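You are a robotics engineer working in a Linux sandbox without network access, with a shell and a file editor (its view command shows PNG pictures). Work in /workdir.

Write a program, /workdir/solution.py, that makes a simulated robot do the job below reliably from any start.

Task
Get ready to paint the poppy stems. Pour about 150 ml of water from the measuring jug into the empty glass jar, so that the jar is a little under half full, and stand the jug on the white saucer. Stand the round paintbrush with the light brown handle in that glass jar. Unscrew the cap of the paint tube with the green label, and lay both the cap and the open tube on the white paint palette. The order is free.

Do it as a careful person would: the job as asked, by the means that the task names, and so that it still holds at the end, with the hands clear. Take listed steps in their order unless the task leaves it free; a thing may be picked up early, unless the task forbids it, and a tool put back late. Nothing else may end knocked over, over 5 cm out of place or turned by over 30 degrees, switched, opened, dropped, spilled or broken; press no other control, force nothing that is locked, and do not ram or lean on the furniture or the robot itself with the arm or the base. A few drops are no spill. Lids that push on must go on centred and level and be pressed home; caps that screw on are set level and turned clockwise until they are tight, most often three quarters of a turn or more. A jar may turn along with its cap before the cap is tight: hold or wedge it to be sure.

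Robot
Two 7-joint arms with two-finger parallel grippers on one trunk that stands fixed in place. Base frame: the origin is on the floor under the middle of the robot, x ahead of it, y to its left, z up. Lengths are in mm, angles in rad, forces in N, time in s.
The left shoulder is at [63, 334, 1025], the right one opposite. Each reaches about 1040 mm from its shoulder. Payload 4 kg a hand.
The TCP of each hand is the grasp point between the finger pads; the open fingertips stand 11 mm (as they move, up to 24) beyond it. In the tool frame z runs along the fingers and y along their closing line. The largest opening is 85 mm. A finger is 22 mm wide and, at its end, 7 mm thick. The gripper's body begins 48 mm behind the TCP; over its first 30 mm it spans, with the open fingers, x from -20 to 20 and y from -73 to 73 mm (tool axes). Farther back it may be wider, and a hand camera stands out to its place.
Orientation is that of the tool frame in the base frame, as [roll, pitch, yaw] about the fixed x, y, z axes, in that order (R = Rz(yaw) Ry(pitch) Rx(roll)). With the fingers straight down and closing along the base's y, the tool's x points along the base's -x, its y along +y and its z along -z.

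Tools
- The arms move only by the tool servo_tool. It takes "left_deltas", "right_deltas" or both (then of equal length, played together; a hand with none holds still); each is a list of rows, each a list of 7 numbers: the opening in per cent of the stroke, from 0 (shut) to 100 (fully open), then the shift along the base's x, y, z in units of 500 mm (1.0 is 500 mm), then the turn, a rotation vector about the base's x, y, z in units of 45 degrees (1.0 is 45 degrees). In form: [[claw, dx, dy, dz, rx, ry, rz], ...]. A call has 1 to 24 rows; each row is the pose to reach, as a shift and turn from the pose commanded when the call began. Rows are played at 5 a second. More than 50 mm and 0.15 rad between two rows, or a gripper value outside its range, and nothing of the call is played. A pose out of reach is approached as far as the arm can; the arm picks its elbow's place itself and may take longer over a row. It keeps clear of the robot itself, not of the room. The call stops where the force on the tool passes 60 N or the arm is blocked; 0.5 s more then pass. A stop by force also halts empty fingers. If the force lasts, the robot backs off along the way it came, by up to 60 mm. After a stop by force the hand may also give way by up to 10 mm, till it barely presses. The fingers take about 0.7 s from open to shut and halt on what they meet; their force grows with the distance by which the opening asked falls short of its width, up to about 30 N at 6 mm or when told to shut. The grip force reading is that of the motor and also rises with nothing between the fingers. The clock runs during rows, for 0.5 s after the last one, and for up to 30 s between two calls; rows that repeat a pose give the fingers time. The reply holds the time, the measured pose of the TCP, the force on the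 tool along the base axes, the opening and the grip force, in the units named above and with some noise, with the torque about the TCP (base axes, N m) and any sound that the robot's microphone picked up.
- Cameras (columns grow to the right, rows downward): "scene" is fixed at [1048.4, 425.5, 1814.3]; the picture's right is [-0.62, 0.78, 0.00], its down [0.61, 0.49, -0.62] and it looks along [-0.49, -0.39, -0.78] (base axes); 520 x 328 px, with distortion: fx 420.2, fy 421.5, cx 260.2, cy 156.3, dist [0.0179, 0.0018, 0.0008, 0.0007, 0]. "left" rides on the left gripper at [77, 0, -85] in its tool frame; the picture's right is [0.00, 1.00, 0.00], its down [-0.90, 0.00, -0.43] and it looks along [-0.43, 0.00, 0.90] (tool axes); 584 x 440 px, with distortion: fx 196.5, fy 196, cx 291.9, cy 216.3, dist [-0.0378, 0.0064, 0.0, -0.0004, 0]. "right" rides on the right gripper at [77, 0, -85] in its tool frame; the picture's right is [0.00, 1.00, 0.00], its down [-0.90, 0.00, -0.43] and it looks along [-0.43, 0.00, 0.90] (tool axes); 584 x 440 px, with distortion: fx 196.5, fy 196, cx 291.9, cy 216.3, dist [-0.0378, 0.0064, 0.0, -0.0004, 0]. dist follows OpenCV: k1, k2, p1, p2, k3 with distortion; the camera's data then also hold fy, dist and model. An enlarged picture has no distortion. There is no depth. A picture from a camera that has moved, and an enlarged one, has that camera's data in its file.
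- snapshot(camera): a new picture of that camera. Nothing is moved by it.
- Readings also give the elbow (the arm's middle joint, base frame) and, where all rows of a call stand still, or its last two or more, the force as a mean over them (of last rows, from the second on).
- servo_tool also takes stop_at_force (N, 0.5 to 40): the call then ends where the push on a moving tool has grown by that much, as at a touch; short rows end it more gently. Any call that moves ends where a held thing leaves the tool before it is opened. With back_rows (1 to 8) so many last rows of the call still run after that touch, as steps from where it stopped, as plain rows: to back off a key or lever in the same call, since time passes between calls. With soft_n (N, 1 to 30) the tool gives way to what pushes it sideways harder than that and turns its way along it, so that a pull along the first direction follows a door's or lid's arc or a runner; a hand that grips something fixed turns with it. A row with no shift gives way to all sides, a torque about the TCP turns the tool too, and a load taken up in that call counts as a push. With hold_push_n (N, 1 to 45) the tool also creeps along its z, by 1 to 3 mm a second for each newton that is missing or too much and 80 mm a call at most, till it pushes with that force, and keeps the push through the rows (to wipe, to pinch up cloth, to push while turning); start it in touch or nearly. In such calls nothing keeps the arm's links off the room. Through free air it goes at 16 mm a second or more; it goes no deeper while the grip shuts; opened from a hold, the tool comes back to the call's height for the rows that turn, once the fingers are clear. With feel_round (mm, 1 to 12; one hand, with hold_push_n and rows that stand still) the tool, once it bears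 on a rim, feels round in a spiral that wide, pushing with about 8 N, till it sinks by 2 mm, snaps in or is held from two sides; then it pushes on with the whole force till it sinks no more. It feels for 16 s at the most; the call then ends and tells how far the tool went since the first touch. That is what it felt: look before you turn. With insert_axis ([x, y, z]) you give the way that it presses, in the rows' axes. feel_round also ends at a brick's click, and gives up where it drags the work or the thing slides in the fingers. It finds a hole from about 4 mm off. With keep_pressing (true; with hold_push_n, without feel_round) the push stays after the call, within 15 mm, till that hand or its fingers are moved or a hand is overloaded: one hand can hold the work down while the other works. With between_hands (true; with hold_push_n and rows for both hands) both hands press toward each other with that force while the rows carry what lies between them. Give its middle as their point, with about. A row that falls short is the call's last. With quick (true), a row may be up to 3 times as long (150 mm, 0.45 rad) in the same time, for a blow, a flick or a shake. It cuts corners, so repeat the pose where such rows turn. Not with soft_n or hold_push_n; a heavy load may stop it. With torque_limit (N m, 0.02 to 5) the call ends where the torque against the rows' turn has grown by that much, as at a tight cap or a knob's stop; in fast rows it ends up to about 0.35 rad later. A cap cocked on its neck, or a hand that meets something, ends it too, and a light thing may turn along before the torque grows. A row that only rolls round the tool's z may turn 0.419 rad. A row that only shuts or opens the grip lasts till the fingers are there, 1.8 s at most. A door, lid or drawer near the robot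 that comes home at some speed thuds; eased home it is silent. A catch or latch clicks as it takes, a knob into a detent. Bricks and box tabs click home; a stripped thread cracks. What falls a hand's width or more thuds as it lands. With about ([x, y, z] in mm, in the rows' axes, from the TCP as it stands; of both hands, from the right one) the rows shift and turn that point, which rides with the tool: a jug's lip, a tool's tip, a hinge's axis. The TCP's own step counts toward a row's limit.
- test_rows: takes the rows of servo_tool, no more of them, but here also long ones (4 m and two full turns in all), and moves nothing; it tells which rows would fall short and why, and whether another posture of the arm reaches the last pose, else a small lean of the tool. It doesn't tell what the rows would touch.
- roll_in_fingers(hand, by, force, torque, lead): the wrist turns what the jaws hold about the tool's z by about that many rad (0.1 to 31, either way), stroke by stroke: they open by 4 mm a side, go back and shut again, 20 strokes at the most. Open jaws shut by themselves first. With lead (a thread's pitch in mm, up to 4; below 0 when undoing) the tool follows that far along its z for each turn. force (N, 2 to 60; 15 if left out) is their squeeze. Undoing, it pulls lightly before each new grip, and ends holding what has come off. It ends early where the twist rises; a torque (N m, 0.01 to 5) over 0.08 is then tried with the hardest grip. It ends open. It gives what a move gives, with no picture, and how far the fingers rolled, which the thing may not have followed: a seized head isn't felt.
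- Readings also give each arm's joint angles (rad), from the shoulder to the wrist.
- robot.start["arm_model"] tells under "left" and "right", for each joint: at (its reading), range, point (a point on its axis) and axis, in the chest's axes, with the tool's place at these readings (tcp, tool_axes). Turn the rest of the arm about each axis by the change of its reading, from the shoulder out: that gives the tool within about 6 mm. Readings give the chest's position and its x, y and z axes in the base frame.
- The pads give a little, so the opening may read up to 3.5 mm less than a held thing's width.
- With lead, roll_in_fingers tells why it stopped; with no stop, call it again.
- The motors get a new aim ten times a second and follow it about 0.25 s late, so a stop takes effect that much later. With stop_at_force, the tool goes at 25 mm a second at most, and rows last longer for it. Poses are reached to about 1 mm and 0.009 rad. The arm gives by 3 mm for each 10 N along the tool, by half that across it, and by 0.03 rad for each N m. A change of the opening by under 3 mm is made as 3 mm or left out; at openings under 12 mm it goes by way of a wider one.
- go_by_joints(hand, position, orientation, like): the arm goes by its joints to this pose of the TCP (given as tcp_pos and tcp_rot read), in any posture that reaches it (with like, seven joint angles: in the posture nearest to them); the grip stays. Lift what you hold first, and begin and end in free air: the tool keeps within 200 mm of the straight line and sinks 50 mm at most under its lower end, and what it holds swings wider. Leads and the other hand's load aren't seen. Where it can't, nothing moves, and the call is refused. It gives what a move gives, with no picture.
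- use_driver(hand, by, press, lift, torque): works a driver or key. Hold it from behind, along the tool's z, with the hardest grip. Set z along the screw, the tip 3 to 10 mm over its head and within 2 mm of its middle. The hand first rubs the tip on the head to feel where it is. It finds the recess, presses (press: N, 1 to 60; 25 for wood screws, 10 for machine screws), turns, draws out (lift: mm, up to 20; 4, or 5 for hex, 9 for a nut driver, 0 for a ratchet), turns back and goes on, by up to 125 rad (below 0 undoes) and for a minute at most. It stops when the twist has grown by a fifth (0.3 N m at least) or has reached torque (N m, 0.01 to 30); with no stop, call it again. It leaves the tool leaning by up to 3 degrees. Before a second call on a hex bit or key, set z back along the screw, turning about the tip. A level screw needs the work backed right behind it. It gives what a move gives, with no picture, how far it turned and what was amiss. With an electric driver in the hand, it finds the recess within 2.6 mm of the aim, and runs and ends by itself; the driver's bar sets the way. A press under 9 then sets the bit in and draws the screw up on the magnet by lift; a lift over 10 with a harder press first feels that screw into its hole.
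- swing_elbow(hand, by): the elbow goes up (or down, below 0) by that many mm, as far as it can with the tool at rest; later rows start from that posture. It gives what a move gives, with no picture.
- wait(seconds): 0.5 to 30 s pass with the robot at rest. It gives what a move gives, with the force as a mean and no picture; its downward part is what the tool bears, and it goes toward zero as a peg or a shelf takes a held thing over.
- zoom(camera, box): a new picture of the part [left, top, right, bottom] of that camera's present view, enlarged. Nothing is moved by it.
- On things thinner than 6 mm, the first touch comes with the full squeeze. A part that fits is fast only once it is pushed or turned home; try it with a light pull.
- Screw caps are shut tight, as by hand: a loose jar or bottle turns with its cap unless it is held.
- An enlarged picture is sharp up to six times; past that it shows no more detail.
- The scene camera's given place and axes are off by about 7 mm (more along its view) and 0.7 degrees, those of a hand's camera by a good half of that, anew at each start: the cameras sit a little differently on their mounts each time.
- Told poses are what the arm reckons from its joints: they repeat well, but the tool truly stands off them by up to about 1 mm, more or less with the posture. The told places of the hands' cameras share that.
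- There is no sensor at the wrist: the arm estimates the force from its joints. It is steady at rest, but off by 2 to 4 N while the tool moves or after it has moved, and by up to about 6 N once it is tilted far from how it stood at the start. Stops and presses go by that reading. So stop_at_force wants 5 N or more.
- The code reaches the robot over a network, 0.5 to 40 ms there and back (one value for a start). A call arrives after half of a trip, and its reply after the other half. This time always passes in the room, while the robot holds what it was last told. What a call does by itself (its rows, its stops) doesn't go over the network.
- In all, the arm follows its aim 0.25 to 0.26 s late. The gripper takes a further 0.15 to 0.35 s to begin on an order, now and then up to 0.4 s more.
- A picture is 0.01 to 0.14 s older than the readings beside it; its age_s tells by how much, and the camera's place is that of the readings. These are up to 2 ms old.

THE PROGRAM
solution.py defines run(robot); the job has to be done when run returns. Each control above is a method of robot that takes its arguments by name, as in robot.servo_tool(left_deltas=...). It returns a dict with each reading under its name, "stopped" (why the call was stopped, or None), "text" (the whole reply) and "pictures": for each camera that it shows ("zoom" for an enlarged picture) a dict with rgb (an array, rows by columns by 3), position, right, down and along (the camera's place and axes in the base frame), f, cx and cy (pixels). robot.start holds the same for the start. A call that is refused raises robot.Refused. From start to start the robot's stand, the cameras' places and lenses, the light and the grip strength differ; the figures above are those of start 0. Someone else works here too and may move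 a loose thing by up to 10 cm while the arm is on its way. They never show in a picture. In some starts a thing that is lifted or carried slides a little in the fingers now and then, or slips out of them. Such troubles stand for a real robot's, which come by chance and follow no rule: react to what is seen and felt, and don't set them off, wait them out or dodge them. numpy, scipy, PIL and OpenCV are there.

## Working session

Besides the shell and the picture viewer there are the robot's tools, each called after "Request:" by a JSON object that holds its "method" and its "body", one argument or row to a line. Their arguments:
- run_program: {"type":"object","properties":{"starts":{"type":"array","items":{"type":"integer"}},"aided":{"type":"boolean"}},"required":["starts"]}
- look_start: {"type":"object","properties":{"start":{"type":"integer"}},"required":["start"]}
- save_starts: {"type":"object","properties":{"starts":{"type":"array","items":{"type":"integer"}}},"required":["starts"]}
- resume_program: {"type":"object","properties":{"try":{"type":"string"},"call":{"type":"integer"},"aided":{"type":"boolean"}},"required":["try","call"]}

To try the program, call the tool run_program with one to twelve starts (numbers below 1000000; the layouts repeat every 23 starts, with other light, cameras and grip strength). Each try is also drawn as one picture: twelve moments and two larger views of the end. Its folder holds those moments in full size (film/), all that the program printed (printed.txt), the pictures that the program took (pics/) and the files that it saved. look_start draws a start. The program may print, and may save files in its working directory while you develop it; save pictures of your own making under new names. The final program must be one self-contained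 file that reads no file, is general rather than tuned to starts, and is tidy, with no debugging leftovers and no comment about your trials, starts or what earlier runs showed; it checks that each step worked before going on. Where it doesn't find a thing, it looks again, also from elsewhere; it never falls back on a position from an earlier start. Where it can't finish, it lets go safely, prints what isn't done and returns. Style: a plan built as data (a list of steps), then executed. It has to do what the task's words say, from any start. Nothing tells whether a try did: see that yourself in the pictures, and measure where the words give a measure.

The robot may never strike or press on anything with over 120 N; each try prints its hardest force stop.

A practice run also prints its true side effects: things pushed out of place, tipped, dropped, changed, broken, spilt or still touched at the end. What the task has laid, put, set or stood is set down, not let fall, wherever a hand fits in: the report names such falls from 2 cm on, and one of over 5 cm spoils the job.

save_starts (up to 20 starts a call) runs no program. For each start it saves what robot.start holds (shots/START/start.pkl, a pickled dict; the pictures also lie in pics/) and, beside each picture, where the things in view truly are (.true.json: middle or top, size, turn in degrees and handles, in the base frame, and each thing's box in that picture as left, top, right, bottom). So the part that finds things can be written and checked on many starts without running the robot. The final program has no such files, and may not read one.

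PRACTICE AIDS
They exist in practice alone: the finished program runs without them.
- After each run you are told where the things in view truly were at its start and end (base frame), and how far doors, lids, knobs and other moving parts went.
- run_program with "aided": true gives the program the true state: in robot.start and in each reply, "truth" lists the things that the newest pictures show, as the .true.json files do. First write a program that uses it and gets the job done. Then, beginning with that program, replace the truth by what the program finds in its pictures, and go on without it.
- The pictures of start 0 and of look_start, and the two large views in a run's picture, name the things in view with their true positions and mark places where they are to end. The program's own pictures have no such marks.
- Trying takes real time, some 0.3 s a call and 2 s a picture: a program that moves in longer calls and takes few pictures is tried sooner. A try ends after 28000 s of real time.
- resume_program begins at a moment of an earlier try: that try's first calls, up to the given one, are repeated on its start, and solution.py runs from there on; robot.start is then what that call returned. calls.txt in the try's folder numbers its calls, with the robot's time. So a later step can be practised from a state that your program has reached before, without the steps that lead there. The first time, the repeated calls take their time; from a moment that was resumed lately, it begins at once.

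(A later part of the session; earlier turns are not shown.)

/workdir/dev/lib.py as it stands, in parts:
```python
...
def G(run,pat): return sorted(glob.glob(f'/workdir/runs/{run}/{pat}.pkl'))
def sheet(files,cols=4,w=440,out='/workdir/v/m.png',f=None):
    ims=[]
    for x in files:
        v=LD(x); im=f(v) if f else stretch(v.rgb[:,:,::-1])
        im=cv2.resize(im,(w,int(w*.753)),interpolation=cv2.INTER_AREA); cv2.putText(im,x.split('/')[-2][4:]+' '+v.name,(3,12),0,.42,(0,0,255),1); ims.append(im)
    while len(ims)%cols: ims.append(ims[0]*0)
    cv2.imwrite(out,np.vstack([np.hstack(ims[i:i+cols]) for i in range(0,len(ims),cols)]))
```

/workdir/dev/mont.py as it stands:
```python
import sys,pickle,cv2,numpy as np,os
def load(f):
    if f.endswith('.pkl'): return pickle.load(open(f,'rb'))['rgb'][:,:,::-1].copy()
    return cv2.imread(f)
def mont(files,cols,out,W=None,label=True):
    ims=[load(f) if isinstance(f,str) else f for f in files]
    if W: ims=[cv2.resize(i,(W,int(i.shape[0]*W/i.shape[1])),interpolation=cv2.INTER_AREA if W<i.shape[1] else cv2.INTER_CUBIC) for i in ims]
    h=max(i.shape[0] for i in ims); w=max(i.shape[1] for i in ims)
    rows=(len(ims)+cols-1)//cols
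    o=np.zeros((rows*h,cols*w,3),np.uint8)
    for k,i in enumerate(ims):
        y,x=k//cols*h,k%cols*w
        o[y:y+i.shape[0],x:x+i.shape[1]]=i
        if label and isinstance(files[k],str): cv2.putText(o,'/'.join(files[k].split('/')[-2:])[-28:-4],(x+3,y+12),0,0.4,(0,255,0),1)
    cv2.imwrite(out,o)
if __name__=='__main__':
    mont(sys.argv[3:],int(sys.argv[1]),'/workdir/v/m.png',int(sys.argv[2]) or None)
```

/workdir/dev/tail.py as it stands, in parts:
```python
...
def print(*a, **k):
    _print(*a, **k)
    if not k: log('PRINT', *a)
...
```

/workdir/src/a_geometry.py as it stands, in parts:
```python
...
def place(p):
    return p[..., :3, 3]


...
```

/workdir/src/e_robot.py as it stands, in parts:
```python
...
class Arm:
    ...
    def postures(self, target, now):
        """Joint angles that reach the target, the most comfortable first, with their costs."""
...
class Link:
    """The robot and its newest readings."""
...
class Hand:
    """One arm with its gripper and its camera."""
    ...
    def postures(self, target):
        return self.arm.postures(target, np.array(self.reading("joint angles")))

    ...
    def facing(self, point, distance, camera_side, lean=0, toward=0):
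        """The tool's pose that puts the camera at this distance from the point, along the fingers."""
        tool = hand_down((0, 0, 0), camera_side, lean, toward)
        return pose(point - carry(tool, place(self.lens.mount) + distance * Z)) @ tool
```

```bash
cd /workdir && cat dev/tail.py dev/mk.sh dev/lg.sh dev/sm.sh dev/ed.py dev/lib.py; ls dev runs | head -120
```

```text
# ---- dev hooks
import pickle, time
LOG = open('log.txt', 'w')
def log(*a):
    print(*[np.round(x, 2).tolist() if isinstance(x, (np.ndarray, float, np.floating)) else x for x in a], file=LOG, flush=True)
_print = print
def print(*a, **k):
    _print(*a, **k)
    if not k: log('PRINT', *a)
DEV = dict(step='', n=0, known={}, st=None, thing=None)
NAMES = {'measuring jug': ('jug', 180, 15.5), 'glass jar': ('jar', 0, 0), 'saucer': ('saucer', 0, 0), 'sap green paint tube': ('tube', 90, 0), 'round paintbrush': ('brush', -90, 0), 'paint palette': ('palette', 0, 0)}
NAMES['tube cap'] = ('cap', 0, 0)
THINGS = 'jug jar saucer tube cap brush palette'.split()
_call = Link.call
def call(self, name, **k):
    try: o = _call(self, name, **k)
    except Failed as e: log('REFUSED', name, str(e)[:150]); raise
    st = DEV['st']
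    for t in o.get('truth') or []:
        n = t['name']
        if n == 'tube cap' and t['centre'][0] > 700 and abs(t['centre'][1] - 110) < 110: continue
        if n in NAMES:
            old = DEV['known'].get(n); held = [h for h in (st.left, st.right) if h.load is getattr(st, NAMES[n][0])]
            if held:
                p = held[0].pose; loc = carry(inverse(p), t['centre'])
                if np.linalg.norm(loc - DEV.get('in' + n, 999)) > 2.5: log('  inhand', self.readings['t'], n[-5:], loc.round(), 'z', t['centre'][2], t['yaw'], t['tilt'], 'gap', held[0].gap, held[0].squeeze); DEV['in' + n] = loc
            elif old and (n != 'tube cap' or st.cap.at is not None) and np.linalg.norm(np.subtract(t['centre'], old['centre'])) > 3: log('MOVED', self.readings['t'], n, old['centre'], old['yaw'], '->', t['centre'], t['yaw'], t['tilt'], 'tcp', place(st.left.pose).round(), place(st.right.pose).round())
            DEV['known'][n] = t
    if name == 'zoom': DEV['pic'] = dict(o['pictures']['zoom'], truth=o.get('truth'))
    if name == 'roll_in_fingers': log('  roll', o['text'][-90:].replace('\n', '|'), 'gaps', st.left.gap, st.right.gap, st.right.squeeze)
    elif o.get('stopped'): log('  stop', o['t'], o['stopped'][8:60], place(st.left.pose if 'left_deltas' in k else st.right.pose))
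    for t in o.get('truth') or []:
        if 'blob' in t['name'] or 'drop' in t['name']: log('BLOB', t['name'], t['centre'])
    for key in o:
        if 'sound' in key and o[key]: log('  SOUND', o.get('t'), o[key])
    if name == 'go_by_joints': log('jump', k['hand'], o['t'], np.array(k['position']).round(), np.array(o[k['hand'] + '_joint angles']), np.array(o[k['hand'] + '_elbow']).round())
    return o
Link.call = call
_look = Hand.look
def look(self, *a, **k):
    v = _look(self, *a, **k); DEV['n'] += 1; st = DEV['st']
    v.name = f"{DEV['n']:03d}_{DEV['step']}_{self.side[0]}"
    pickle.dump(dict(DEV['pic'], tcp=self.pose, err=self.mount_error, table=st.table, at={n: getattr(st, n).at for n in THINGS}, hands={h.side: (h.pose, h.hold, h.gap) for h in (st.left, st.right)}, known=DEV['known']), open(v.name + '.pkl', 'wb'))
    return v
Hand.look = look
_grip = Hand.grip
def grip(self, w):
    _grip(self, w)
    if self.squeeze > 1: log('  grip', self.side, float(w), self.gap, self.squeeze)
Hand.grip = grip
for _n in ('find', 'still_there'):
    def _mk(f):
        def g(self, thing, *a, **k):
            DEV['thing'] = thing; return f(self, thing, *a, **k)
        return g
    setattr(Studio, _n, _mk(getattr(Studio, _n)))
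_seen = seen
def seen(shape, view, guess, *a, **k):
    ok = _seen(shape, view, guess, *a, **k); found = ok if ok is not None else _seen(shape, view, guess, -9); e = ''
    for n, (s, dy, off) in NAMES.items():
        if getattr(DEV['st'], s) is DEV['thing'] and n in DEV['known']:
            t = DEV['known'][n]; d = inverse(pose([*t['centre'][:2], 750]) @ turn([0, 0, t['yaw'] + dy]) @ pose([off, 0, 0])) @ found
            e = f"err {place(d).round(1)} {yaw(d) * (shape.turn_step < 360):.1f}"
    log('  see', view.name, DEV['thing'].name, ok is not None, shape.score(view, found), 'shift', round(apart(place(found), place(guess)), 1), e); return ok
_init = Studio.__init__
def init(self, robot):
    DEV['st'] = self; _init(self, robot)
Studio.__init__ = init
def wrap(f):
    def g(st):
        DEV['step'] = f.__name__; log(f.__name__, st.link.readings['t'], 'cpu', round(time.process_time()))
        try: return f(st)
        except Failed as e: raise
    g.__name__ = f.__name__
    return g
PLAN = [Job(j.goal, tuple(map(wrap, j.steps)), tuple(map(wrap, j.check)), j.needs) for j in PLAN]
_jl = jar_level
def jar_level(view, *a):
    r = _jl(view, *a); log('  level', view.name, r, jar_volume(r or 0)); return r

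_servo = Hand.servo
def servo(self, *a, **k):
    r = _servo(self, *a, **k)
    if 'dips' in k: log('  pinch', k['dips'][0], self.gap, self.squeeze)
    return r
Hand.servo = servo

_follow = Hand.follow
def follow(self, *s):
    old = self.held; found = fit(s, old, (3.5, 1.2, 3.5, 1.5, 3.5, 1.5), self.pose @ pose(12 * Z)); e = ''
    for n, (a, dy, off) in NAMES.items():
        if getattr(DEV['st'], a) is self.load and n in DEV['known']:
            mid = dict(jug=(-15.5, 0, 72.3), tube=(0, 0, 7.3), brush=(0, 0, 3.5)).get(a, (0, 0, 5))
            e = f"err {(carry(found, mid) - DEV['known'][n]['centre']).round(1)} was {(carry(old, mid) - DEV['known'][n]['centre']).round(1)}"
    log('  follow', s[0][0].name, np.array([sh.score(v, found) for v, sh in s]), 'turn', difference(old, found)[1].round(1), e)
    return _follow(self, *s)
Hand.follow = follow
cd /workdir; cat src/*.py > solution.py; [ "$1" = final ] || cat dev/tail.py >> solution.py; python3 -m py_compile solution.py; wc -l solution.py
d=${1:-$(ls -d /workdir/runs/*|tail -1)}; grep -v -E "${X:-^jump}" $d/log.txt | sed 's/\.0\b//g' | cut -c1-${W:-170}
# summary of unusual things in the newest batch
n=${1:-$(ls /workdir/runs|tail -1|cut -c1-3)}
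python3 - $n <<'PY'
import sys,glob,re
for d in sorted(glob.glob(f'/workdir/runs/{sys.argv[1]}_*')):
    L=[re.sub(r'\.0\b','',l.rstrip()) for l in open(d+'/log.txt')]
    lv=[l.split()[-1] for l in L if l.startswith('  level')]
    pin=[l.split()[-1] for l in L if l.startswith('  pinch')]
    print(d.split('_')[-1],'ml',' '.join(lv),'| pinch',' '.join(pin),'|',' '.join(l.split()[1] for l in L if l.startswith('  brush')))
    last={}
    for l in L:
        if l.startswith('  inhand'):
            m=re.match(r'  inhand \S+ (.{5}) \[(.*?)\]',l); p=[float(x) for x in m[2].split(',')]
            if m[1] in last and max(abs(a-b) for a,b in zip(p,last[m[1]]))>5.5: print('    ',l[:100],'from',last[m[1]])
            last[m[1]]=p
        elif re.match(r'MOVED|REFUSED|BLOB|  SOUND|PRINT',l) and 'All done' not in l and not (l.startswith('MOVED') and ('paintbrush' in l and ', 82' in l or 'tube cap' in l and ', 766]' in l)) or ' False ' in l: print('    ',l[:150])
PY
def sub(f,a,b,n=1):
    f='/workdir/src/'+f if '/' not in f else f
    s=open(f).read(); assert a in s,(f,a); open(f,'w').write(s.replace(a,b,n))
def between(f,a,b,new):
    f='/workdir/src/'+f if '/' not in f else f
    s=open(f).read(); i=s.index(a); j=s.index(b,i+1) if b else len(s); open(f,'w').write(s[:i]+new+s[j:])
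import glob,pickle,sys,time,json
sys.path.insert(0,'/workdir/dev')
from mont import mont
for f in sorted(glob.glob('/workdir/src/*.py')): exec(compile(open(f).read(),f,'exec'))
np.set_printoptions(precision=2,suppress=True,linewidth=200)
def LV(f,err=np.zeros(6)):
    p=pickle.load(open(f,'rb')); t=p['tcp']; v=View(p,pose(*t) if isinstance(t,tuple) else t,np.array(err)); v.rgb=p['rgb']; v.truth={t['name']:t for t in (p.get('truth') or [])[::-1]}; v.pic=p; return v
def stretch(im,lo=.5,hi=99.5):
    a,b=np.percentile(im[im.sum(-1)>0],[lo,hi]); return np.clip((im-a)/(b-a)*255,0,255).astype(np.uint8)
def rect(v,T,ur,vr,s,g=None):
    us=np.arange(ur[0],ur[1],1/s); vs=np.arange(vr[1],vr[0],-1/s)
    P=place(T)+us[None,:,None]*T[:3,0]+vs[:,None,None]*T[:3,1]
    im=stretch(cv2.remap(v.rgb[:,:,::-1],v.project(P).astype(np.float32),None,cv2.INTER_CUBIC))
    if g:
        ov=im.copy()
        for u in range(int(np.ceil(ur[0]/g))*g,int(ur[1]),g):
            x=int(round((u-ur[0])*s)); cv2.line(ov,(x,0),(x,9999),(255,255,0),1)
            for i in(im,ov): cv2.putText(i,str(u),(x+2,10),0,0.35,(0,0,255),1)
        for u in range(int(np.ceil(vr[0]/g))*g,int(vr[1]),g):
            y=int(round((vr[1]-u)*s)); cv2.line(ov,(0,y),(9999,y),(255,255,0),1)
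            for i in(im,ov): cv2.putText(i,str(u),(2,y-2),0,0.35,(0,0,255),1)
        im=cv2.addWeighted(im,0.75,ov,0.25,0)
    return im
def draw(v,P,scale=1,col=(0,255,0),im=None):
    if im is None: im=cv2.resize(stretch(v.rgb[:,:,::-1]),None,fx=scale,fy=scale,interpolation=cv2.INTER_CUBIC)
    for u,w in v.project(np.reshape(P,(-1,3))):
        u,w=int(round((u+.5)*scale-.5)),int(round((w+.5)*scale-.5))
        if 0<=u<im.shape[1] and 0<=w<im.shape[0]: im[w:w+2,u:u+2]=col
    return im
def LD(f):
    p=pickle.load(open(f,'rb')); v=View(p,p['tcp'],p['err']); v.rgb=p['rgb']; v.pic=p; v.at=p['at']; v.table=p['table']; v.truth=p['known']; v.name=f.split('/')[-1][:-4]; return v
def G(run,pat): return sorted(glob.glob(f'/workdir/runs/{run}/{pat}.pkl'))
def sheet(files,cols=4,w=440,out='/workdir/v/m.png',f=None):
    ims=[]
    for x in files:
        v=LD(x); im=f(v) if f else stretch(v.rgb[:,:,::-1])
        im=cv2.resize(im,(w,int(w*.753)),interpolation=cv2.INTER_AREA); cv2.putText(im,x.split('/')[-2][4:]+' '+v.name,(3,12),0,.42,(0,0,255),1); ims.append(im)
    while len(ims)%cols: ims.append(ims[0]*0)
    cv2.imwrite(out,np.vstack([np.hstack(ims[i:i+cols]) for i in range(0,len(ims),cols)]))
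dev:
b.sh
base.py
cal.py
e1.py
e10.py
e2.py
e3.py
e4.py
e5.py
e6.py
e7.py
e8.py
e9.py
ed.py
f1.py
f2.py
f3.py
gx.py
gx2.py
gx3.py
gx4.py
gx5.py
kin.py
lg.sh
lib.py
mk.sh
mont.py
rig.py
sm.sh
start.py
t1.py
t2.py
t3.py
t4.py
t5.py
t6.py
tail.py
tools.py
vol.py

runs:
003_start3
004_start3
005_start3
006_start3
007_start1
007_start10
007_start2
007_start3
008_start1
009_start1
010_start1
011_start3
012_start1
013_start1
014_start3
014_start4
014_start5
014_start6
014_start7
014_start8
015_start9
016_start9
017_start11
018_start11
019_start11
020_start11
021_start1
021_start11
021_start12
021_start13
021_start3
021_start4
021_start5
021_start6
022_start11
023_start11
024_start11
025_start11
026_start11
027_start11
027_start12
028_start11
029_start11
030_start11
031_start11
032_start11
032_start4
033_start14
033_start15
033_start16
033_start17
033_start18
033_start19
034_start20
034_start21
034_start22
034_start23
034_start24
034_start25
034_start26
034_start27
034_start28
034_start29
035_start24
035_start3
035_start30
```

View /workdir/start0/pics/000_scene.png

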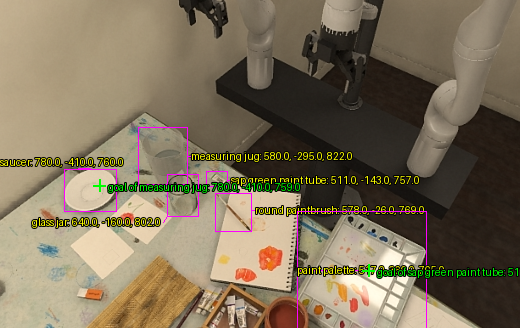

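```bash
cd /workdir && ls runs/035_start30 | head -80; cat dev/start.py | head -30; bash dev/lg.sh runs/035_start30 | head -150
```

```text
001_look_round_l.pkl
002_look_round_l.pkl
003_look_round_l.pkl
004_look_round_l.pkl
005_look_round_r.pkl
006_look_round_r.pkl
007_look_round_r.pkl
008_look_round_r.pkl
009_look_round_r.pkl
010_find_saucer_r.pkl
011_take_jug_r.pkl
012_take_jug_r.pkl
013_take_jug_r.pkl
014_take_jug_r.pkl
015_bring_jug_to_jar_l.pkl
016_bring_jug_to_jar_l.pkl
017_pour_l.pkl
018_pour_l.pkl
019_pour_r.pkl
020_pour_l.pkl
021_pour_l.pkl
022_pour_r.pkl
023_pour_l.pkl
024_pour_l.pkl
025_pour_r.pkl
026_pour_l.pkl
027_pour_l.pkl
028_pour_r.pkl
029_pour_l.pkl
030_stand_jug_r.pkl
031_stand_jug_r.pkl
032_check_jug_r.pkl
033_take_tube_r.pkl
034_take_tube_r.pkl
035_unscrew_cap_r.pkl
036_unscrew_cap_l.pkl
037_lay_cap_l.pkl
038_lay_cap_l.pkl
039_check_cap_l.pkl
040_check_cap_l.pkl
041_lay_tube_l.pkl
042_lay_tube_r.pkl
043_check_tube_l.pkl
044_check_tube_l.pkl
045_take_brush_r.pkl
046_take_brush_r.pkl
047_stand_brush_r.pkl
048_stand_brush_l.pkl
049_stand_brush_l.pkl
050_check_brush_r.pkl
051_check_brush_r.pkl
052_check_jug_r.pkl
053_check_cap_l.pkl
054_check_cap_l.pkl
055_check_tube_l.pkl
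056_check_tube_l.pkl
calls.txt
film
film.png
log.txt
pics
printed.txt
solution.py
START={'arm_model': {'left': {'at': [0.56531, 0.45431, -0.11519, 0.92468, 0.05166, 1.76523, 2.48256], 'range': [[-3.05433, 3.05433], [-2.19911, 2.19911], [-3.05433, 3.05433], [0.03491, 2.53073], [-3.05433, 3.05433], [-2.04204, 2.04204], [-3.05433, 3.05433]], 'point': [[60.0, 330.0, -128.4], [62.9, 334.5, 0.0], [144.2, 290.5, 189.0], [218.3, 236.0, 378.4], [376.0, 105.8, 419.0], [458.0, 42.0, 439.4], [457.9, 41.9, 271.9]], 'axis': [[0.0, 0.0, -1.0], [0.5357, 0.8444, 0.0], [0.3705, -0.2351, 0.8986], [0.6194, 0.7835, -0.0504], [0.7757, -0.6009, 0.193], [0.6123, 0.7906, 0.0003], [0.0, 0.0004, -1.0]], 'slides': [False, False, False, False, False, False, False], 'tcp': [457.9, 42.0, 129.9], 'tool_axes': [[-1.0, -0.0001, 0.0], [-0.0001, 1.0, 0.0004], [0.0, 0.0004, -1.0]]}, 'right': {'at': [1.85895, -0.43982, 1.09676, 1.46451, 0.40771, 1.86401, 2.46214], 'range': [[-3.05433, 3.05433], [-2.19911, 2.19911], [-3.05433, 3.05433], [0.03491, 2.53073], [-3.05433, 3.05433], [-2.04204, 2.04204], [-3.05433, 3.05433]], 'point': [[60.0, -330.0, -128.4], [65.2, -328.5, 0.0], [96.7, -412.6, 190.4], [117.9, -494.3, 383.1], [268.8, -364.8, 445.8], [347.6, -300.9, 476.4], [347.6, -300.9, 309.0]], 'axis': [[0.0, 0.0, 1.0], [-0.9588, -0.2842, 0.0], [-0.121, 0.4083, -0.9048], [-0.6664, 0.6422, 0.3789], [-0.7444, -0.6019, -0.2892], [-0.6285, 0.7778, -0.0008], [-0.0006, 0.0006, 1.0]], 'slides': [False, False, False, False, False, False, False], 'tcp': [347.7, -300.9, 166.9], 'tool_axes': [[-1.0, -0.0002, -0.0006], [-0.0002, 1.0, -0.0006], [0.0006, -0.0006, -1.0]]}}, 'chest axes': [[1.0, -0.0002, 0.0], [0.0002, 1.0, 0.0], [0.0, 0.0, 1.0]], 'chest position': [-0.1, -0.0, 1024.9]}
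look_round 0 cpu 0
find_saucer 73 cpu 30
  see 010_find_saucer_r saucer True 0.69 shift 1.9 err [ 1.5 -0.9  1.9] 0
take_jug 103.8 cpu 30
  see 011_take_jug_r glass jar True 0.76 shift 0.6 err [ 1.7 -0.5  1.9] 0
  see 012_take_jug_r measuring jug True 0.41 shift 1.3 err [-1.9  0.2  2.3] -0.7
  see 013_take_jug_r measuring jug True 0.42 shift 1.1 err [-2.5  0.9  2.3] -0
  grip right 0 48.8 38
  inhand 118.7 g jug [0, -59, 60] z 852 -90 4 gap 48.4 35.7
  follow 014_take_jug_r [0.57] turn [-4.6, 0.8, -0.7] err [-2.4 -3.8  1.2] was [-0.3  2.2  8.5]
bring_jug_to_jar 118.7 cpu 31
  see 015_bring_jug_to_jar_l glass jar True 0.53 shift 3.4 err [-1.6 -1.4  1.9] 0
  see 016_bring_jug_to_jar_l glass jar True 0.54 shift 3.4 err [-1.6 -1.6  1.9] 0
pour 131.1 cpu 31
  level 017_pour_l None 0
  see 018_pour_l glass jar True 0.52 shift 3.5 err [-1.6 -1.6  1.9] 0
  follow 019_pour_r [0.34] turn [-1, 0.2, -0.4] err [-2.6 -2.7  2.9] was [-2.1 -2.1  4.3]
  level 020_pour_l None 0
  see 021_pour_l glass jar True 0.51 shift 3.7 err [-1.8 -1.8  1.9] 0
  follow 022_pour_r [0.37] turn [0.9, 0.3, 0.5] err [-3.  -2.4 -0.7] was [-2.5 -2.2  2.7]
  level 023_pour_l 16 50.03
  see 024_pour_l glass jar True 0.51 shift 3.6 err [-1.7 -1.8  1.9] 0
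  follow 025_pour_r [0.39] turn [0.8, 0, -0.1] err [-2.6 -2.5 -3.4] was [-2.2 -2.2 -1.1]
  level 026_pour_l 35 123.15
  see 027_pour_l glass jar True 0.51 shift 3.4 err [-1.6 -1.5  1.9] 0
  follow 028_pour_r [0.4] turn [1.3, 1.1, 1.9] err [-2.  -3.6 -3.3] was [-3.5 -3.2 -2. ]
  level 029_pour_l 45 161.63
take_jug 184.3 cpu 32
stand_jug 184.3 cpu 32
  follow 030_stand_jug_r [0.49] turn [-0.1, -0.6, 1.7] err [-2.9  2.6 -2.8] was [-3.1  1.3 -4.3]
  see 031_stand_jug_r saucer True 0.28 shift 0.6 err [ 1.3 -1.5  1.9] 0
  stop 207.2 in row 10 (right hand): the force on the tool change [673.3, -403, 892.8]
check_jug 211.5 cpu 33
  see 032_check_jug_r measuring jug True 0.46 shift 4.3 err [-1.  -0.8 10.5] -0.6
take_tube 218.4 cpu 33
  see 033_take_tube_r paint tube True 0.66 shift 1.1 err [-0.2 -0.1  5.1] -0.1
  see 034_take_tube_r paint tube True 0.66 shift 0.8 err [ 0.7 -0.1  4. ] 0.3
  stop 237.5 in row 9 (right hand): the force on the tool changed [461.6, -184.9, 775.6]
  pinch 1.5 20 3.5
  inhand 242.6  tube [-15, -0, 18] z 794 2 87 gap 20 3.6
unscrew_cap 242.6 cpu 33
  follow 035_unscrew_cap_r [0.56, 0.58] turn [-3.5, -2.1, 0.7] err [-0.4 -0.1  0.5] was [-0.1 -1.5  0.5]
  roll ]|fingers rolled: -11.345|strokes: 4|stopped: it has come off its thread and is still held gaps 12.4 20 3.2
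  inhand 314.6 e cap [1, -0, 17] z 963 -53 58 gap 12.4 38
take_cap 317.2 cpu 34
lay_cap 317.2 cpu 34
  see 037_lay_cap_l palette True 0.4 shift 2.3 err [ 0.7 -0.8  1.9] -0.2
  see 038_lay_cap_l palette True 0.25 shift 2.6 err [3.  0.3 1.9] -0.1
  stop 336.5 in row 9 (left hand): the force on the tool changed  [520.7, 355.4, 784.9]
MOVED 339.2 tube cap [522, 356, 769] 90 -> [521, 356, 766] 90 0 tcp [520, 356, 785] [520, 2, 944]
check_cap 340.9 cpu 34
  see 039_check_cap_l palette True 0.4 shift 0.3 err [ 0.4 -0.6  1.9] -0.2
  see 040_check_cap_l cap True 0.81 shift 0.7 err [0.8 1.1 4.9] -0
take_tube 347.4 cpu 35
lay_tube 347.4 cpu 35
  see 041_lay_tube_l palette True 0.39 shift 0.7 err [ 1.  -1.   1.9] -0.2
  inhand 364.1  tube [-15, 1, 16] z 945 -35 82 gap 20 2.9
  see 042_lay_tube_r palette True 0.33 shift 3 err [3.3 1.  1.9] -0.3
  stop 370.7 in row 10 (right hand): the force on the tool change [530.5, 264.2, 787.3]
check_tube 375.1 cpu 35
  see 043_check_tube_l palette True 0.39 shift 0.5 err [ 0.6 -0.7  1.9] -0.1
  see 044_check_tube_l paint tube True 0.67 shift 1.4 err [ 2.2  1.5 25.9] 0.4
take_brush 388.2 cpu 36
  see 045_take_brush_r paintbrush True 0.7 shift 1.4 err [-1.6 -0.3 15.2] -0.1
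  see 046_take_brush_r paintbrush True 0.67 shift 2 err [ 0.4 -0.2 16.3] -0
  grip right 0 4.8 34.5
  inhand 417.4 brush [-59, -0, 20] z 809 168 90 gap 4.8 34.8
stand_brush 417.4 cpu 36
  see 047_stand_brush_r glass jar True 0.76 shift 0.5 err [ 1.8 -0.1  1.9] 0
  follow 048_stand_brush_l [0.37] turn [1.3, 1.3, 2.3] err [ 3.5 -2.8 -2. ] was [0.4 0.7 1.8]
  see 049_stand_brush_l glass jar True 0.51 shift 4 err [-1.6 -2.2  1.9] 0
MOVED 453 round paintbrush [592, -202, 831] -32 -> [594, -201, 825] -30 32 tcp [380, -65, 914] [595, -192, 893]
check_brush 454.9 cpu 37
  see 050_check_brush_r glass jar True 0.73 shift 0.1 err [ 1.8 -0.   1.9] 0
  brush 0.53 [594.74, -201.91, 823.3]
check_jug 473.8 cpu 37
  see 052_check_jug_r measuring jug True 0.46 shift 0.3 err [-0.9 -0.5 11.4] 0.1
check_cap 476.7 cpu 38
  see 053_check_cap_l palette True 0.4 shift 0.2 err [ 0.7 -0.8  1.9] -0.1
  see 054_check_cap_l cap True 0.81 shift 0.2 err [0.7 1.3 4. ] -0
check_tube 486 cpu 38
  see 055_check_tube_l palette True 0.4 shift 0.2 err [ 0.7 -1.   1.9] -0.2
  see 056_check_tube_l paint tube True 0.69 shift 0.2 err [ 2.3  1.3 28.6] 0.3
PRINT All done.
```

```bash
cd /workdir && cat > dev/t7.py <<'E'
exec(open('/workdir/dev/lib.py').read())
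st=pickle.load(open('/workdir/shots/3/start.pkl','rb'))
class R: start=st
L=Link(R); left=Hand(L,'left'); right=Hand(L,'right')
for jar in [(640,-160),(590,-210),(590,-160),(720,-200),(700,-90),(560,-100),(640,-260)]:
    print(jar)
    for lean in (52,60,70):
        row=[]
        for az in (-60,-50,-35,-25,-10,0):
            t=left.facing(np.r_[jar,900],330,az,lean,az)
            p=left.postures(t); row.append(f"{p[0][0]:5.1f}" if p else '  -  ')
        print('  lean',lean,' '.join(row), place(t).round())
    row=[]
    for az in (-60,-50,-35,-25,-10,0):
        t=left.facing(np.r_[jar,800],260,az,52,az)
        p=left.postures(t); row.append(f"{p[0][0]:5.1f}" if p else '  -  ')
    print('  watch  ',' '.join(row))
E
python3 dev/t7.py
```

```text
(640, -160)
  lean 52   0.5   1.2   1.1   1.0   1.4   1.3 [ 399. -159.  990.]
  lean 60   1.1   1.9   2.3   1.7   1.7   1.5 [ 389. -159.  955.]
  lean 70   2.6   2.8   -     2.6   2.1   1.7 [ 383. -159.  911.]
  watch     0.7   0.9   1.0   0.8   1.5   1.5
(590, -210)
  lean 52   0.9   1.2   1.1   1.6   1.4   1.3 [ 349. -209.  990.]
  lean 60   1.6   2.3   2.1   2.1   1.6   1.4 [ 339. -209.  955.]
  lean 70   2.2   -     5.9   2.0   2.0   1.6 [ 333. -209.  911.]
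  watch     0.8   1.0   0.9   0.9   1.6   1.4
(590, -160)
  lean 52   0.9   1.7   1.5   2.0   1.4   1.3 [ 349. -159.  990.]
  lean 60   2.1   -     4.9   2.7   1.7   1.5 [ 339. -159.  955.]
  lean 70   3.5   -     -     3.0   2.3   1.7 [ 333. -159.  911.]
  watch     1.0   1.4   1.5   1.1   1.6   1.6
(720, -200)
  lean 52   0.4   0.7   0.5   0.8   1.3   1.2 [ 479. -199.  990.]
  lean 60   0.6   0.8   0.9   0.7   1.6   1.4 [ 469. -199.  955.]
  lean 70   1.1   1.2   1.7   1.1   2.0   1.7 [ 463. -199.  911.]
  watch     0.7   0.6   0.6   0.6   1.4   1.4
(700, -90)
  lean 52   0.4   0.7   1.0   1.0   1.4   1.4 [459. -89. 990.]
  lean 60   0.5   1.4   2.2   2.0   1.9   1.6 [449. -89. 955.]
  lean 70   1.4   2.9   -     6.1   2.0   2.1 [443. -89. 911.]
  watch     0.6   0.7   1.0   0.9   1.0   1.6
(560, -100)
  lean 52   1.3   2.6   4.4   2.9   1.5   1.4 [319. -99. 990.]
  lean 60   3.0   -     -     -     2.0   1.6 [309. -99. 955.]
  lean 70   -     -     -     -     3.9   1.9 [303. -99. 911.]
  watch     1.6   2.6   4.9   2.2   1.6   1.7
(640, -260)
  lean 52   0.6   0.6   0.6   1.3   1.3   1.2 [ 399. -259.  990.]
  lean 60   0.9   1.1   1.0   1.2   1.5   1.3 [ 389. -259.  955.]
  lean 70   1.2   1.8   1.7   1.3   1.8   1.5 [ 383. -259.  911.]
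  watch     0.6   0.6   0.6   0.7   1.4   1.3
```

```bash
cd /workdir && bash dev/lg.sh runs/035_start3 | grep -E "inhand|follow|level|grip|stop" | head -30; cat > dev/t8.py <<'E'
exec(open('/workdir/dev/lib.py').read())
sheet(G('035_start3','015*')+G('035_start3','016*')+G('035_start3','02[5-9]*')+G('035_start3','014*'),cols=4)
E
python3 dev/t8.py; ls runs/035_start3/film
```

```text
  grip right 0 49 21.5
  inhand 119.9 g jug [-1, -61, 55] z 857 -91 1 gap 48.3 21.1
  follow 014_take_jug_r [0.4] turn [-2, -0.8, 0.2] err [ 2.1 -3.7  3. ] was [1.4 1.3 4.1]
  inhand 130 g jug [-2, -58, 63] z 849 -81 3 gap 48.3 20.4
  inhand 136.5 g jug [-2, -60, 68] z 886 -83 49 gap 47.9 19.1
  level 017_pour_l None 0
  follow 019_pour_r [0.38] turn [-2, -0.8, -1.1] err [ 2.  -0.9  4.6] was [ 1.  10.2 12.2]
  level 020_pour_l 4 3.85
  follow 022_pour_r [0.44] turn [1.7, -1, -2.4] err [-1.6 -1.2 -3.3] was [ 1.8 -0.6  3.8]
  level 023_pour_l 19 61.58
  follow 025_pour_r [0.41] turn [-0.6, 2.7, 3] err [ 1.2 -0.5 -2.4] was [-1.6 -0.9 -3.2]
  level 026_pour_l 34.5 121.23
  follow 028_pour_r [0.43] turn [0.7, -1.7, -1.4] err [ 0.3 -0.1 -2.6] was [ 1.6 -0.2 -2.3]
  level 029_pour_l 42.5 152.01
  follow 030_stand_jug_r [0.55] turn [0.4, 0.1, -2.1] err [-1.2 -0.1 -0.1] was [ 0.   1.1 -2. ]
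  stop 204.2 in row 9 (right hand): the force on the tool changed [723.2, -359.3, 899.4]
  stop 232.7 in row 10 (right hand): the force on the tool change [514.1, -133.8, 775.6]
  inhand 246.1  tube [-17, -1, 18] z 794 2 87 gap 19.7 5.4
  follow 035_unscrew_cap_r [0.46, 0.64] turn [-2.4, -4.8, 0.3] err [ 0.1 -1.5  1. ] was [ 0.  -0.2  1.2]
  roll ]|fingers rolled: -11.345|strokes: 4|stopped: it has come off its thread and is still held gaps 12.2 20.1 4.5
  inhand 316.4 e cap [1, 0, 16] z 963 -53 57 gap 12.2 21.9
  stop 338 in row 10 (left hand): the force on the tool changed [569.8, 403.9, 785]
  inhand 372.2  tube [-16, 0, 15] z 768 -37 87 gap 20.1 4.5
  stop 372.2 in row 10 (right hand): the force on the tool change [581.1, 313.3, 789.2]
  grip right 0 4.8 18.7
  inhand 419.1 brush [-57, 1, 19] z 810 167 90 gap 4.8 18.7
  inhand 435.2 brush [-59, -1, 19] z 965 -30 27 gap 4.8 18.9
  inhand 458.5 brush [-62, 0, 21] z 1004 -74 89 gap 4.4 18.1
  inhand 517.6 brush [-61, 1, 18] z 769 167 91 gap 4.4 18.5
00_0s.png
01_33s.png
02_66s.png
03_111s.png
04_137s.png
05_163s.png
06_207s.png
07_243s.png
08_332s.png
09_389s.png
10_458s.png
11_536s.png
```

View /workdir/v/m.png

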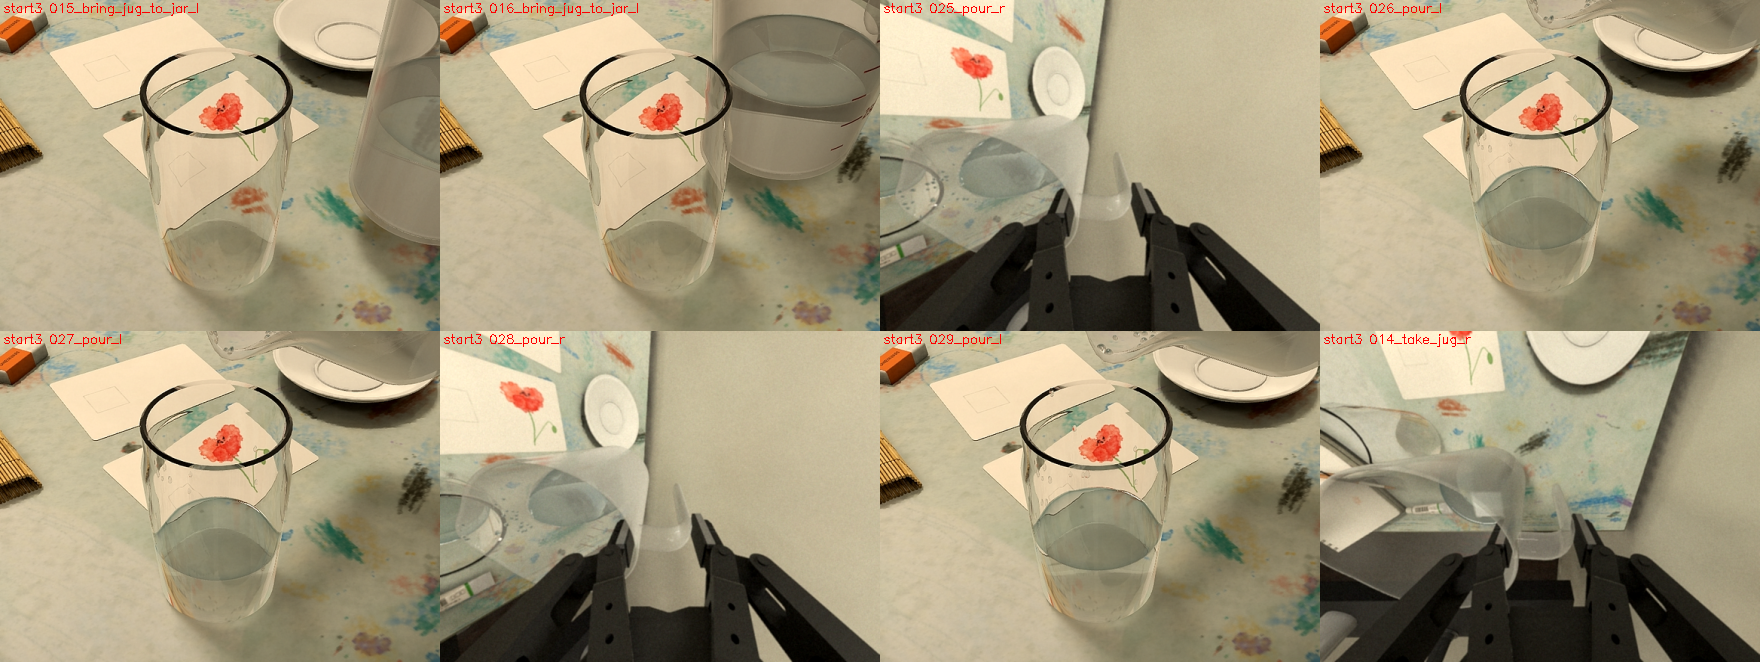

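```bash
cd /workdir && ls runs/021_start3 runs/014_start3 | head -70; cat runs/021_start3/printed.txt | head -40; cat runs/021_start3/calls.txt | sed -n 25,70p | cut -c1-150; grep -h -E "inhand" runs/03[3-5]_*/log.txt | grep brush | cut -c1-80 | head -60
```

```text
runs/014_start3:
brushend.pkl
brushheld.pkl
brushover.pkl
brushtop.pkl
calls.txt
capleft.pkl
capview.pkl
film
film.png
jarend.pkl
jugat.pkl
jugend.pkl
jugpre.pkl
jugshut.pkl
jugtop.pkl
log.txt
lost_jug0.pkl
off.pkl
oncap.pkl
pics
printed.txt
rolled.pkl
sl0.pkl
sl1.pkl
sl2.pkl
sl3.pkl
solution.py
sr0.pkl
sr1.pkl
sr2.pkl
sr3.pkl
sr4.pkl
tubeheld.pkl
tubeleft.pkl
tubepre.pkl
tubeshown.pkl
tubetop.pkl

runs/021_start3:
calls.txt
film
film.png
log.txt
pics
printed.txt
solution.py
25 43.6 s servo_tool
26 45.3 s servo_tool
27 46.6 s servo_tool
28 48.4 s servo_tool
  inhand 425.7 brush [-56.0, 0.0, 19.0] z 810.0 168.0 90 gap 4.9 38.3
  inhand 400.7 brush [-55.0, -0.0, 5.0] z 810.0 168.0 90 gap 4.3 29.5
  inhand 406.3 brush [-59.0, -0.0, 6.0] z 809.0 168.0 90 gap 4.4 33.8
  inhand 392.4 brush [-56.0, 0.0, 18.0] z 810.0 168.0 90 gap 4.8 38.4
  inhand 402.6 brush [-58.0, -0.0, 5.0] z 810.0 168.0 90 gap 4.4 30.9
  inhand 423.1 brush [-58.0, -0.0, 9.0] z 834.0 -150.0 23 gap 4.4 31.2
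  inhand 472.6 brush [-57.0, -1.0, 5.0] z 810.0 168.0 90 gap 4.3 34.9
  inhand 493.4 brush [-57.0, -1.0, 8.0] z 836.0 -151.0 23 gap 4.3 34.7
  inhand 400.6 brush [-58.0, -0.0, 5.0] z 810.0 168.0 90 gap 4.5 30.4
  inhand 397.1 brush [-55.0, -1.0, 19.0] z 810.0 168.0 90 gap 4.8 37.7
  inhand 398.4 brush [-57.0, 1.0, 6.0] z 810.0 168.0 90 gap 4.3 37.8
  inhand 398.1 brush [-57.0, -0.0, 6.0] z 809.0 168.0 90 gap 4.4 34.8
  inhand 460.4 brush [-58.0, -0.0, 6.0] z 810.0 168.0 90 gap 4.5 34.6
  inhand 476.7 brush [-61.0, -1.0, 6.0] z 903.0 -150.0 27 gap 4.5 34.7
  inhand 480.5 brush [-60.0, -1.0, 9.0] z 833.0 -150.0 23 gap 4.5 34.3
  inhand 412.4 brush [-58.0, -1.0, 19.0] z 810.0 168.0 90 gap 4.9 35.2
  inhand 419.1 brush [-57.0, 1.0, 19.0] z 810.0 167.0 90 gap 4.8 18.7
  inhand 435.2 brush [-59.0, -1.0, 19.0] z 965.0 -30.0 27 gap 4.8 18.9
  inhand 458.5 brush [-62.0, 0.0, 21.0] z 1004.0 -74.0 89 gap 4.4 18.1
  inhand 517.6 brush [-61.0, 1.0, 18.0] z 769.0 167.0 91 gap 4.4 18.5
  inhand 417.4 brush [-59.0, -0.0, 20.0] z 809.0 168.0 90 gap 4.8 34.8
```

```bash
cd /workdir && X=zzz bash dev/lg.sh runs/014_start3 | head -40; cat runs/014_start3/printed.txt | head; sed -n 14,45p runs/014_start3/calls.txt; grep -n "JUG_GRASP\|def take_jug" -A1 runs/014_start3/solution.py | head -30; grep -h -E "inhand" runs/03[3-5]_*/log.txt | grep jug | cut -c1-80 | head -70
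```

```text
jump left 13.9 None [0.08, 0.25, 0.12, 1.39, -0.03, 1.5, -2.06] [0.1, 0.26, 0.14, 1.39, -0.04, 1.5, -2.05] [166.9, 325.1, 1431.7] [0.2, -0.3, -0.1]
jump right 22.9 None [0.44, 0.3, 0.2, 1.33, -0.06, 1.52, -0.24] [0.45, 0.3, 0.22, 1.33, -0.06, 1.52, -0.24] [176, -280, 1425.9] [-0.5, -0.3, -0.1]
jump right 25.1 None [0, 0.64, 0.01, 0.79, -0.01, 1.71, 0.01] [0, 0.64, 0.02, 0.79, -0, 1.71, 0.01] [311.9, -334.1, 1361.2] [0, -0.3, -0.7]
jump right 29.6 None [0.53, 0.87, 0.26, 0.49, 0.23, 1.95, 1.3] [0.51, 0.86, 0.2, 0.5, 0.28, 1.94, 1.28] [341.1, -178, 1299.1] [0.2, 0.11, 0.45]
jump right 34.4 None [-0.18, 0.61, -0.57, 0.93, 0.32, 1.67, 2.61] [-0.18, 0.62, -0.56, 0.92, 0.31, 1.68, 2.61] [295, -378, 1370] [0.32, 0.13, 0.3]
jump right 49.5 None [0.65, 0.36, -0.03, 1.45, 0.33, 1.17, -2.35] [0.69, 0.35, 0.03, 1.45, 0.31, 1.16, -2.33] [176.1, -241, 1418.8] [-0.03, 0.36, 0.21]
jump right 55.6 None [0.46, 0.67, -0.07, 0.74, 0.05, 1.73, -0.51] [0.46, 0.67, -0.1, 0.74, 0.07, 1.73, -0.52] [298, -220, 1354] [-0.3, 0.4, -0.3]
jump right 58.3 None [0.13, 0.19, 0.07, 1.48, -0.01, 1.48, -0.06] [0.1, 0.18, 0.04, 1.48, -0.01, 1.48, -0.06] [136.1, -328, 1439.2] [-0.5, -0.2, 0.2]
jump left 65 None [-0, 0.41, 0, 1.18, -0, 1.55, 0] [-0.02, 0.42, -0.03, 1.17, 0.01, 1.56, -0.01] [230, 339, 1410.1] [0, 0.3, 0]
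jump left 69.5 None [0.7, 0.68, 0.45, 0.88, 0.14, 1.77, 1.27] [0.7, 0.68, 0.44, 0.88, 0.15, 1.77, 1.26] [268, 164.2, 1351] [0, -0.11, 0.15]
jump left 82 None [0.55, 0.47, 0.7, 1.16, -0.3, 1.6, -2.8] [0.56, 0.48, 0.71, 1.16, -0.3, 1.6, -2.8] [230.1, 229.8, 1396.1] [0.12, -0.37, -0.2]
jump left 84.8 None [0.79, 0.03, 0.06, 1.9, 0.36, 0.91, -2.48] [0.8, 0.03, 0.07, 1.9, 0.36, 0.91, -2.48] [73.1, 324.8, 1444.9] [-0.32, 0.3, 0.49]
jump left 87.4 None [0.08, 0.25, 0.12, 1.39, -0.03, 1.5, -2.06] [0.11, 0.25, 0.15, 1.39, -0.04, 1.5, -2.06] [165.9, 324, 1432] [-0.2, 0.2, 0.3]
jump right 88.6 None [0.05, 0.34, -0.08, 1.45, 0.03, 1.36, -0.13] [0.06, 0.34, -0.08, 1.45, 0.03, 1.36, -0.13] [200.2, -327.9, 1421.1] [0.5, 0.3, 0.1]
jump right 90 None [-0.04, 0.55, 0.02, 1.32, -0.01, 1.28, 0.06] [-0.04, 0.55, 0.02, 1.32, -0.01, 1.28, 0.07] [280, -345.1, 1382.8] [-0.1, -0.2, -0.4]
IN shut 96.1 g jug [-0, -62, 50] -89 0 z 823 gap 49 21.6
LEFT 98.3 [479.8, 330.1, 1100.3] [580.5, -359, 906.3]
 98.3 left [479.8, 330.1, 1100.3] F [-0.7, 0.4, -0.1] T [-0.04, -0.08, -0.11] gap 85.3 0.1 q [0.11, 0.25, 0.15, 1.39, -0.04, 1.5, -2.06] el [165.9, 324, 1432] stopped in 
 98.3 right [580.5, -359, 906.3] F [-0.6, 0.3, 0.9] T [-0.63, -0.35, 0.01] gap 36 22.6 q [-0.03, 0.62, 0.03, 1.46, 0, 1.06, 0.05] el [303.1, -343, 1368.1] stopped in row 
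LOST measuring jug [581, -301, 822] -86 0 [510, -104, 759]
jump left 105.5 None [-0.04, 0.26, -0.05, 1.38, 0.01, 1.5, -2.1] [-0.03, 0.26, -0.04, 1.39, 0.01, 1.5, -2.11] [166.1, 337.9, 1431.9] [0.2, -0.4, -0.2]
jump right 107 None [0.05, 0.34, -0.07, 1.45, 0.02, 1.35, -0.12] [0.06, 0.34, -0.05, 1.45, 0.02, 1.35, -0.12] [198.1, -326.9, 1422.1] [0.05, -0.16, 0.1]
jump right 108.8 None [-0.06, 0.56, 0.01, 1.29, -0, 1.28, 0.14] [-0.06, 0.56, 0, 1.3, -0.01, 1.28, 0.14] [284, -349.9, 1381] [-0.16, -0.05, -0.4]
IN shut 114.8 g jug [-1, -62, 50] -86 0 z 823 gap 49 21.9
IN lift 116.4 g jug [-1, -61, 52] -86 1 z 849 gap 49 21.3
IN at 118.6 g jug [-1, -61, 52] -80 1 z 849 gap 49 21.2
IN 50 124.9 g jug [-1, -61, 53] -80 51 z 898 gap 49 21.5
IN 65 135.6 g jug [-1, -60, 52] -81 67 z 919 gap 49 21.5
IN back 143.5 g jug [-0, -61, 52] -80 2 z 850 gap 49 21.2
IN over 150 g jug [-0, -60, 53] 180 2 z 858 gap 49 21.6
STOPPED stopped in row 8 (right hand): the force on the tool changed by as much as was asked; the commanded pose now l
IN down 153 g jug [0, -59, 53] 180 1 z 834 gap 49 20.9
jump right 161.4 None [-0.12, 0.93, 0.03, 0.49, -0.02, 1.73, 0.13] [-0.11, 0.93, 0.06, 0.48, -0.05, 1.74, 0.14] [395.9, -371.9, 1274.9] [-0.2, -0.1, -0.2]
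jump right 164.2 None [0.34, 0.56, 0.02, 1.24, -0.01, 1.34, -0.31] [0.35, 0.57, 0.04, 1.24, -0.02, 1.34, -0.31] [274.9, -258.2, 1378.9] [0, 0.6, -0.1]
jump right 166.4 None [0.45, 0.38, -0.01, 1.78, 0.01, 0.99, -0.47] [0.47, 0.38, 0.01, 1.77, -0, 0.99, -0.46] [203, -263.9, 1414.9] [-0.2, 0.2, -0.2]
jump right 170.6 None [0.23, 0.56, -0.05, 1.68, -0.3, 0.86, -1.63] [0.25, 0.56, -0.02, 1.69, -0.32, 0.86, -1.61] [276.1, -279.9, 1382.1] [-0.34, -0.1, -0.2]
tubedown 174.2 right [511, -133.1, 775.7] F [0.1, 0.5, 1.5] T [-0.29, -0.11, 0.07] gap 30.3 0 q [0.21, 0.75, -0.06, 1.78, -0.39, 0.58, -1.48] el [342, -275, 1332.1] None
IN shut 176.3  tube [15, 1, 16] 1 87 z 757 gap 20.1 4.8
IN lift 177.9  tube [14, 1, 16] 1 87 z 796 gap 20.1 5
IN lift2 179.6  tube [15, 1, 16] 1 87 z 917 gap 20.1 4.4
14 58.3 s go_by_joints
15 65.0 s go_by_joints
16 65.0 s zoom
17 69.5 s go_by_joints
18 69.5 s zoom
19 82.0 s go_by_joints
20 82.0 s zoom
21 84.8 s go_by_joints
22 84.8 s zoom
23 87.4 s go_by_joints
24 87.4 s snapshot
25 88.6 s go_by_joints
26 88.6 s zoom
27 90.0 s go_by_joints
28 91.1 s servo_tool
29 91.2 s snapshot
30 91.2 s zoom
31 94.4 s servo_tool
32 96.1 s servo_tool
33 96.1 s zoom
34 98.3 s servo_tool
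35 98.3 s zoom
36 100.8 s servo_tool
37 100.9 s snapshot
38 102.4 s servo_tool
39 103.7 s servo_tool
40 105.5 s go_by_joints
41 105.5 s snapshot
42 107.0 s go_by_joints
43 107.1 s zoom
44 108.8 s go_by_joints
45 109.9 s servo_tool
  inhand 119.2 g jug [-0.0, -63.0, 52.0] z 858.0 -90.0 0 gap 48.7 41.6
  inhand 119.7 g jug [0.0, -61.0, 52.0] z 858.0 -90.0 2 gap 48.8 35.8
  inhand 146.5 g jug [-1.0, -60.0, 58.0] z 906.0 -74.0 60 gap 48.4 34.0
  inhand 119.0 g jug [-0.0, -62.0, 52.0] z 859.0 -90.0 0 gap 48.7 38.3
  inhand 119.4 g jug [-0.0, -62.0, 54.0] z 857.0 -91.0 0 gap 48.9 21.0
  inhand 188.7 g jug [-1.0, -60.0, 57.0] z 853.0 -175.0 3 gap 48.3 20.1
  inhand 118.7 g jug [1.0, -61.0, 52.0] z 857.0 -90.0 1 gap 48.8 43.4
  inhand 118.6 g jug [0.0, -62.0, 54.0] z 857.0 -90.0 0 gap 48.6 22.3
  inhand 187.7 g jug [0.0, -60.0, 58.0] z 853.0 -173.0 3 gap 48.3 21.0
  inhand 117.3 g jug [0.0, -61.0, 52.0] z 858.0 -90.0 1 gap 48.9 32.0
  inhand 117.4 g jug [-0.0, -62.0, 50.0] z 859.0 -90.0 0 gap 49.3 37.3
  inhand 119.7 g jug [-0.0, -62.0, 52.0] z 859.0 -90.0 0 gap 48.8 41.5
  inhand 136.9 g jug [1.0, -60.0, 56.0] z 896.0 -78.0 50 gap 48.5 40.1
  inhand 119.1 g jug [-0.0, -62.0, 52.0] z 858.0 -90.0 1 gap 48.7 34.6
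  inhand 117.3 g jug [1.0, -62.0, 53.0] z 858.0 -90.0 0 gap 48.7 37.9
  inhand 134.9 g jug [3.0, -60.0, 61.0] z 893.0 -71.0 50 gap 47.6 34.8
  inhand 119.8 g jug [1.0, -61.0, 54.0] z 857.0 -90.0 2 gap 48.8 32.7
  inhand 119.1 g jug [0.0, -61.0, 54.0] z 857.0 -90.0 1 gap 48.8 40.5
  inhand 118.3 g jug [-1.0, -63.0, 52.0] z 858.0 -90.0 0 gap 48.9 40.5
  inhand 118.2 g jug [-0.0, -62.0, 53.0] z 858.0 -90.0 0 gap 48.8 38.1
  inhand 121.0 g jug [-0.0, -62.0, 53.0] z 857.0 -90.0 0 gap 48.6 38.2
  inhand 118.0 g jug [0.0, -62.0, 54.0] z 858.0 -90.0 0 gap 48.7 38.5
  inhand 135.8 g jug [1.0, -59.0, 60.0] z 894.0 -76.0 50 gap 48.4 37.6
  inhand 181.4 g jug [2.0, -60.0, 62.0] z 860.0 -80.0 1 gap 48.1 34.8
  inhand 119.9 g jug [-1.0, -61.0, 55.0] z 857.0 -91.0 1 gap 48.3 21.1
  inhand 130.0 g jug [-2.0, -58.0, 63.0] z 849.0 -81.0 3 gap 48.3 20.4
  inhand 136.5 g jug [-2.0, -60.0, 68.0] z 886.0 -83.0 49 gap 47.9 19.1
  inhand 118.7 g jug [0.0, -59.0, 60.0] z 852.0 -90.0 4 gap 48.4 35.7
```

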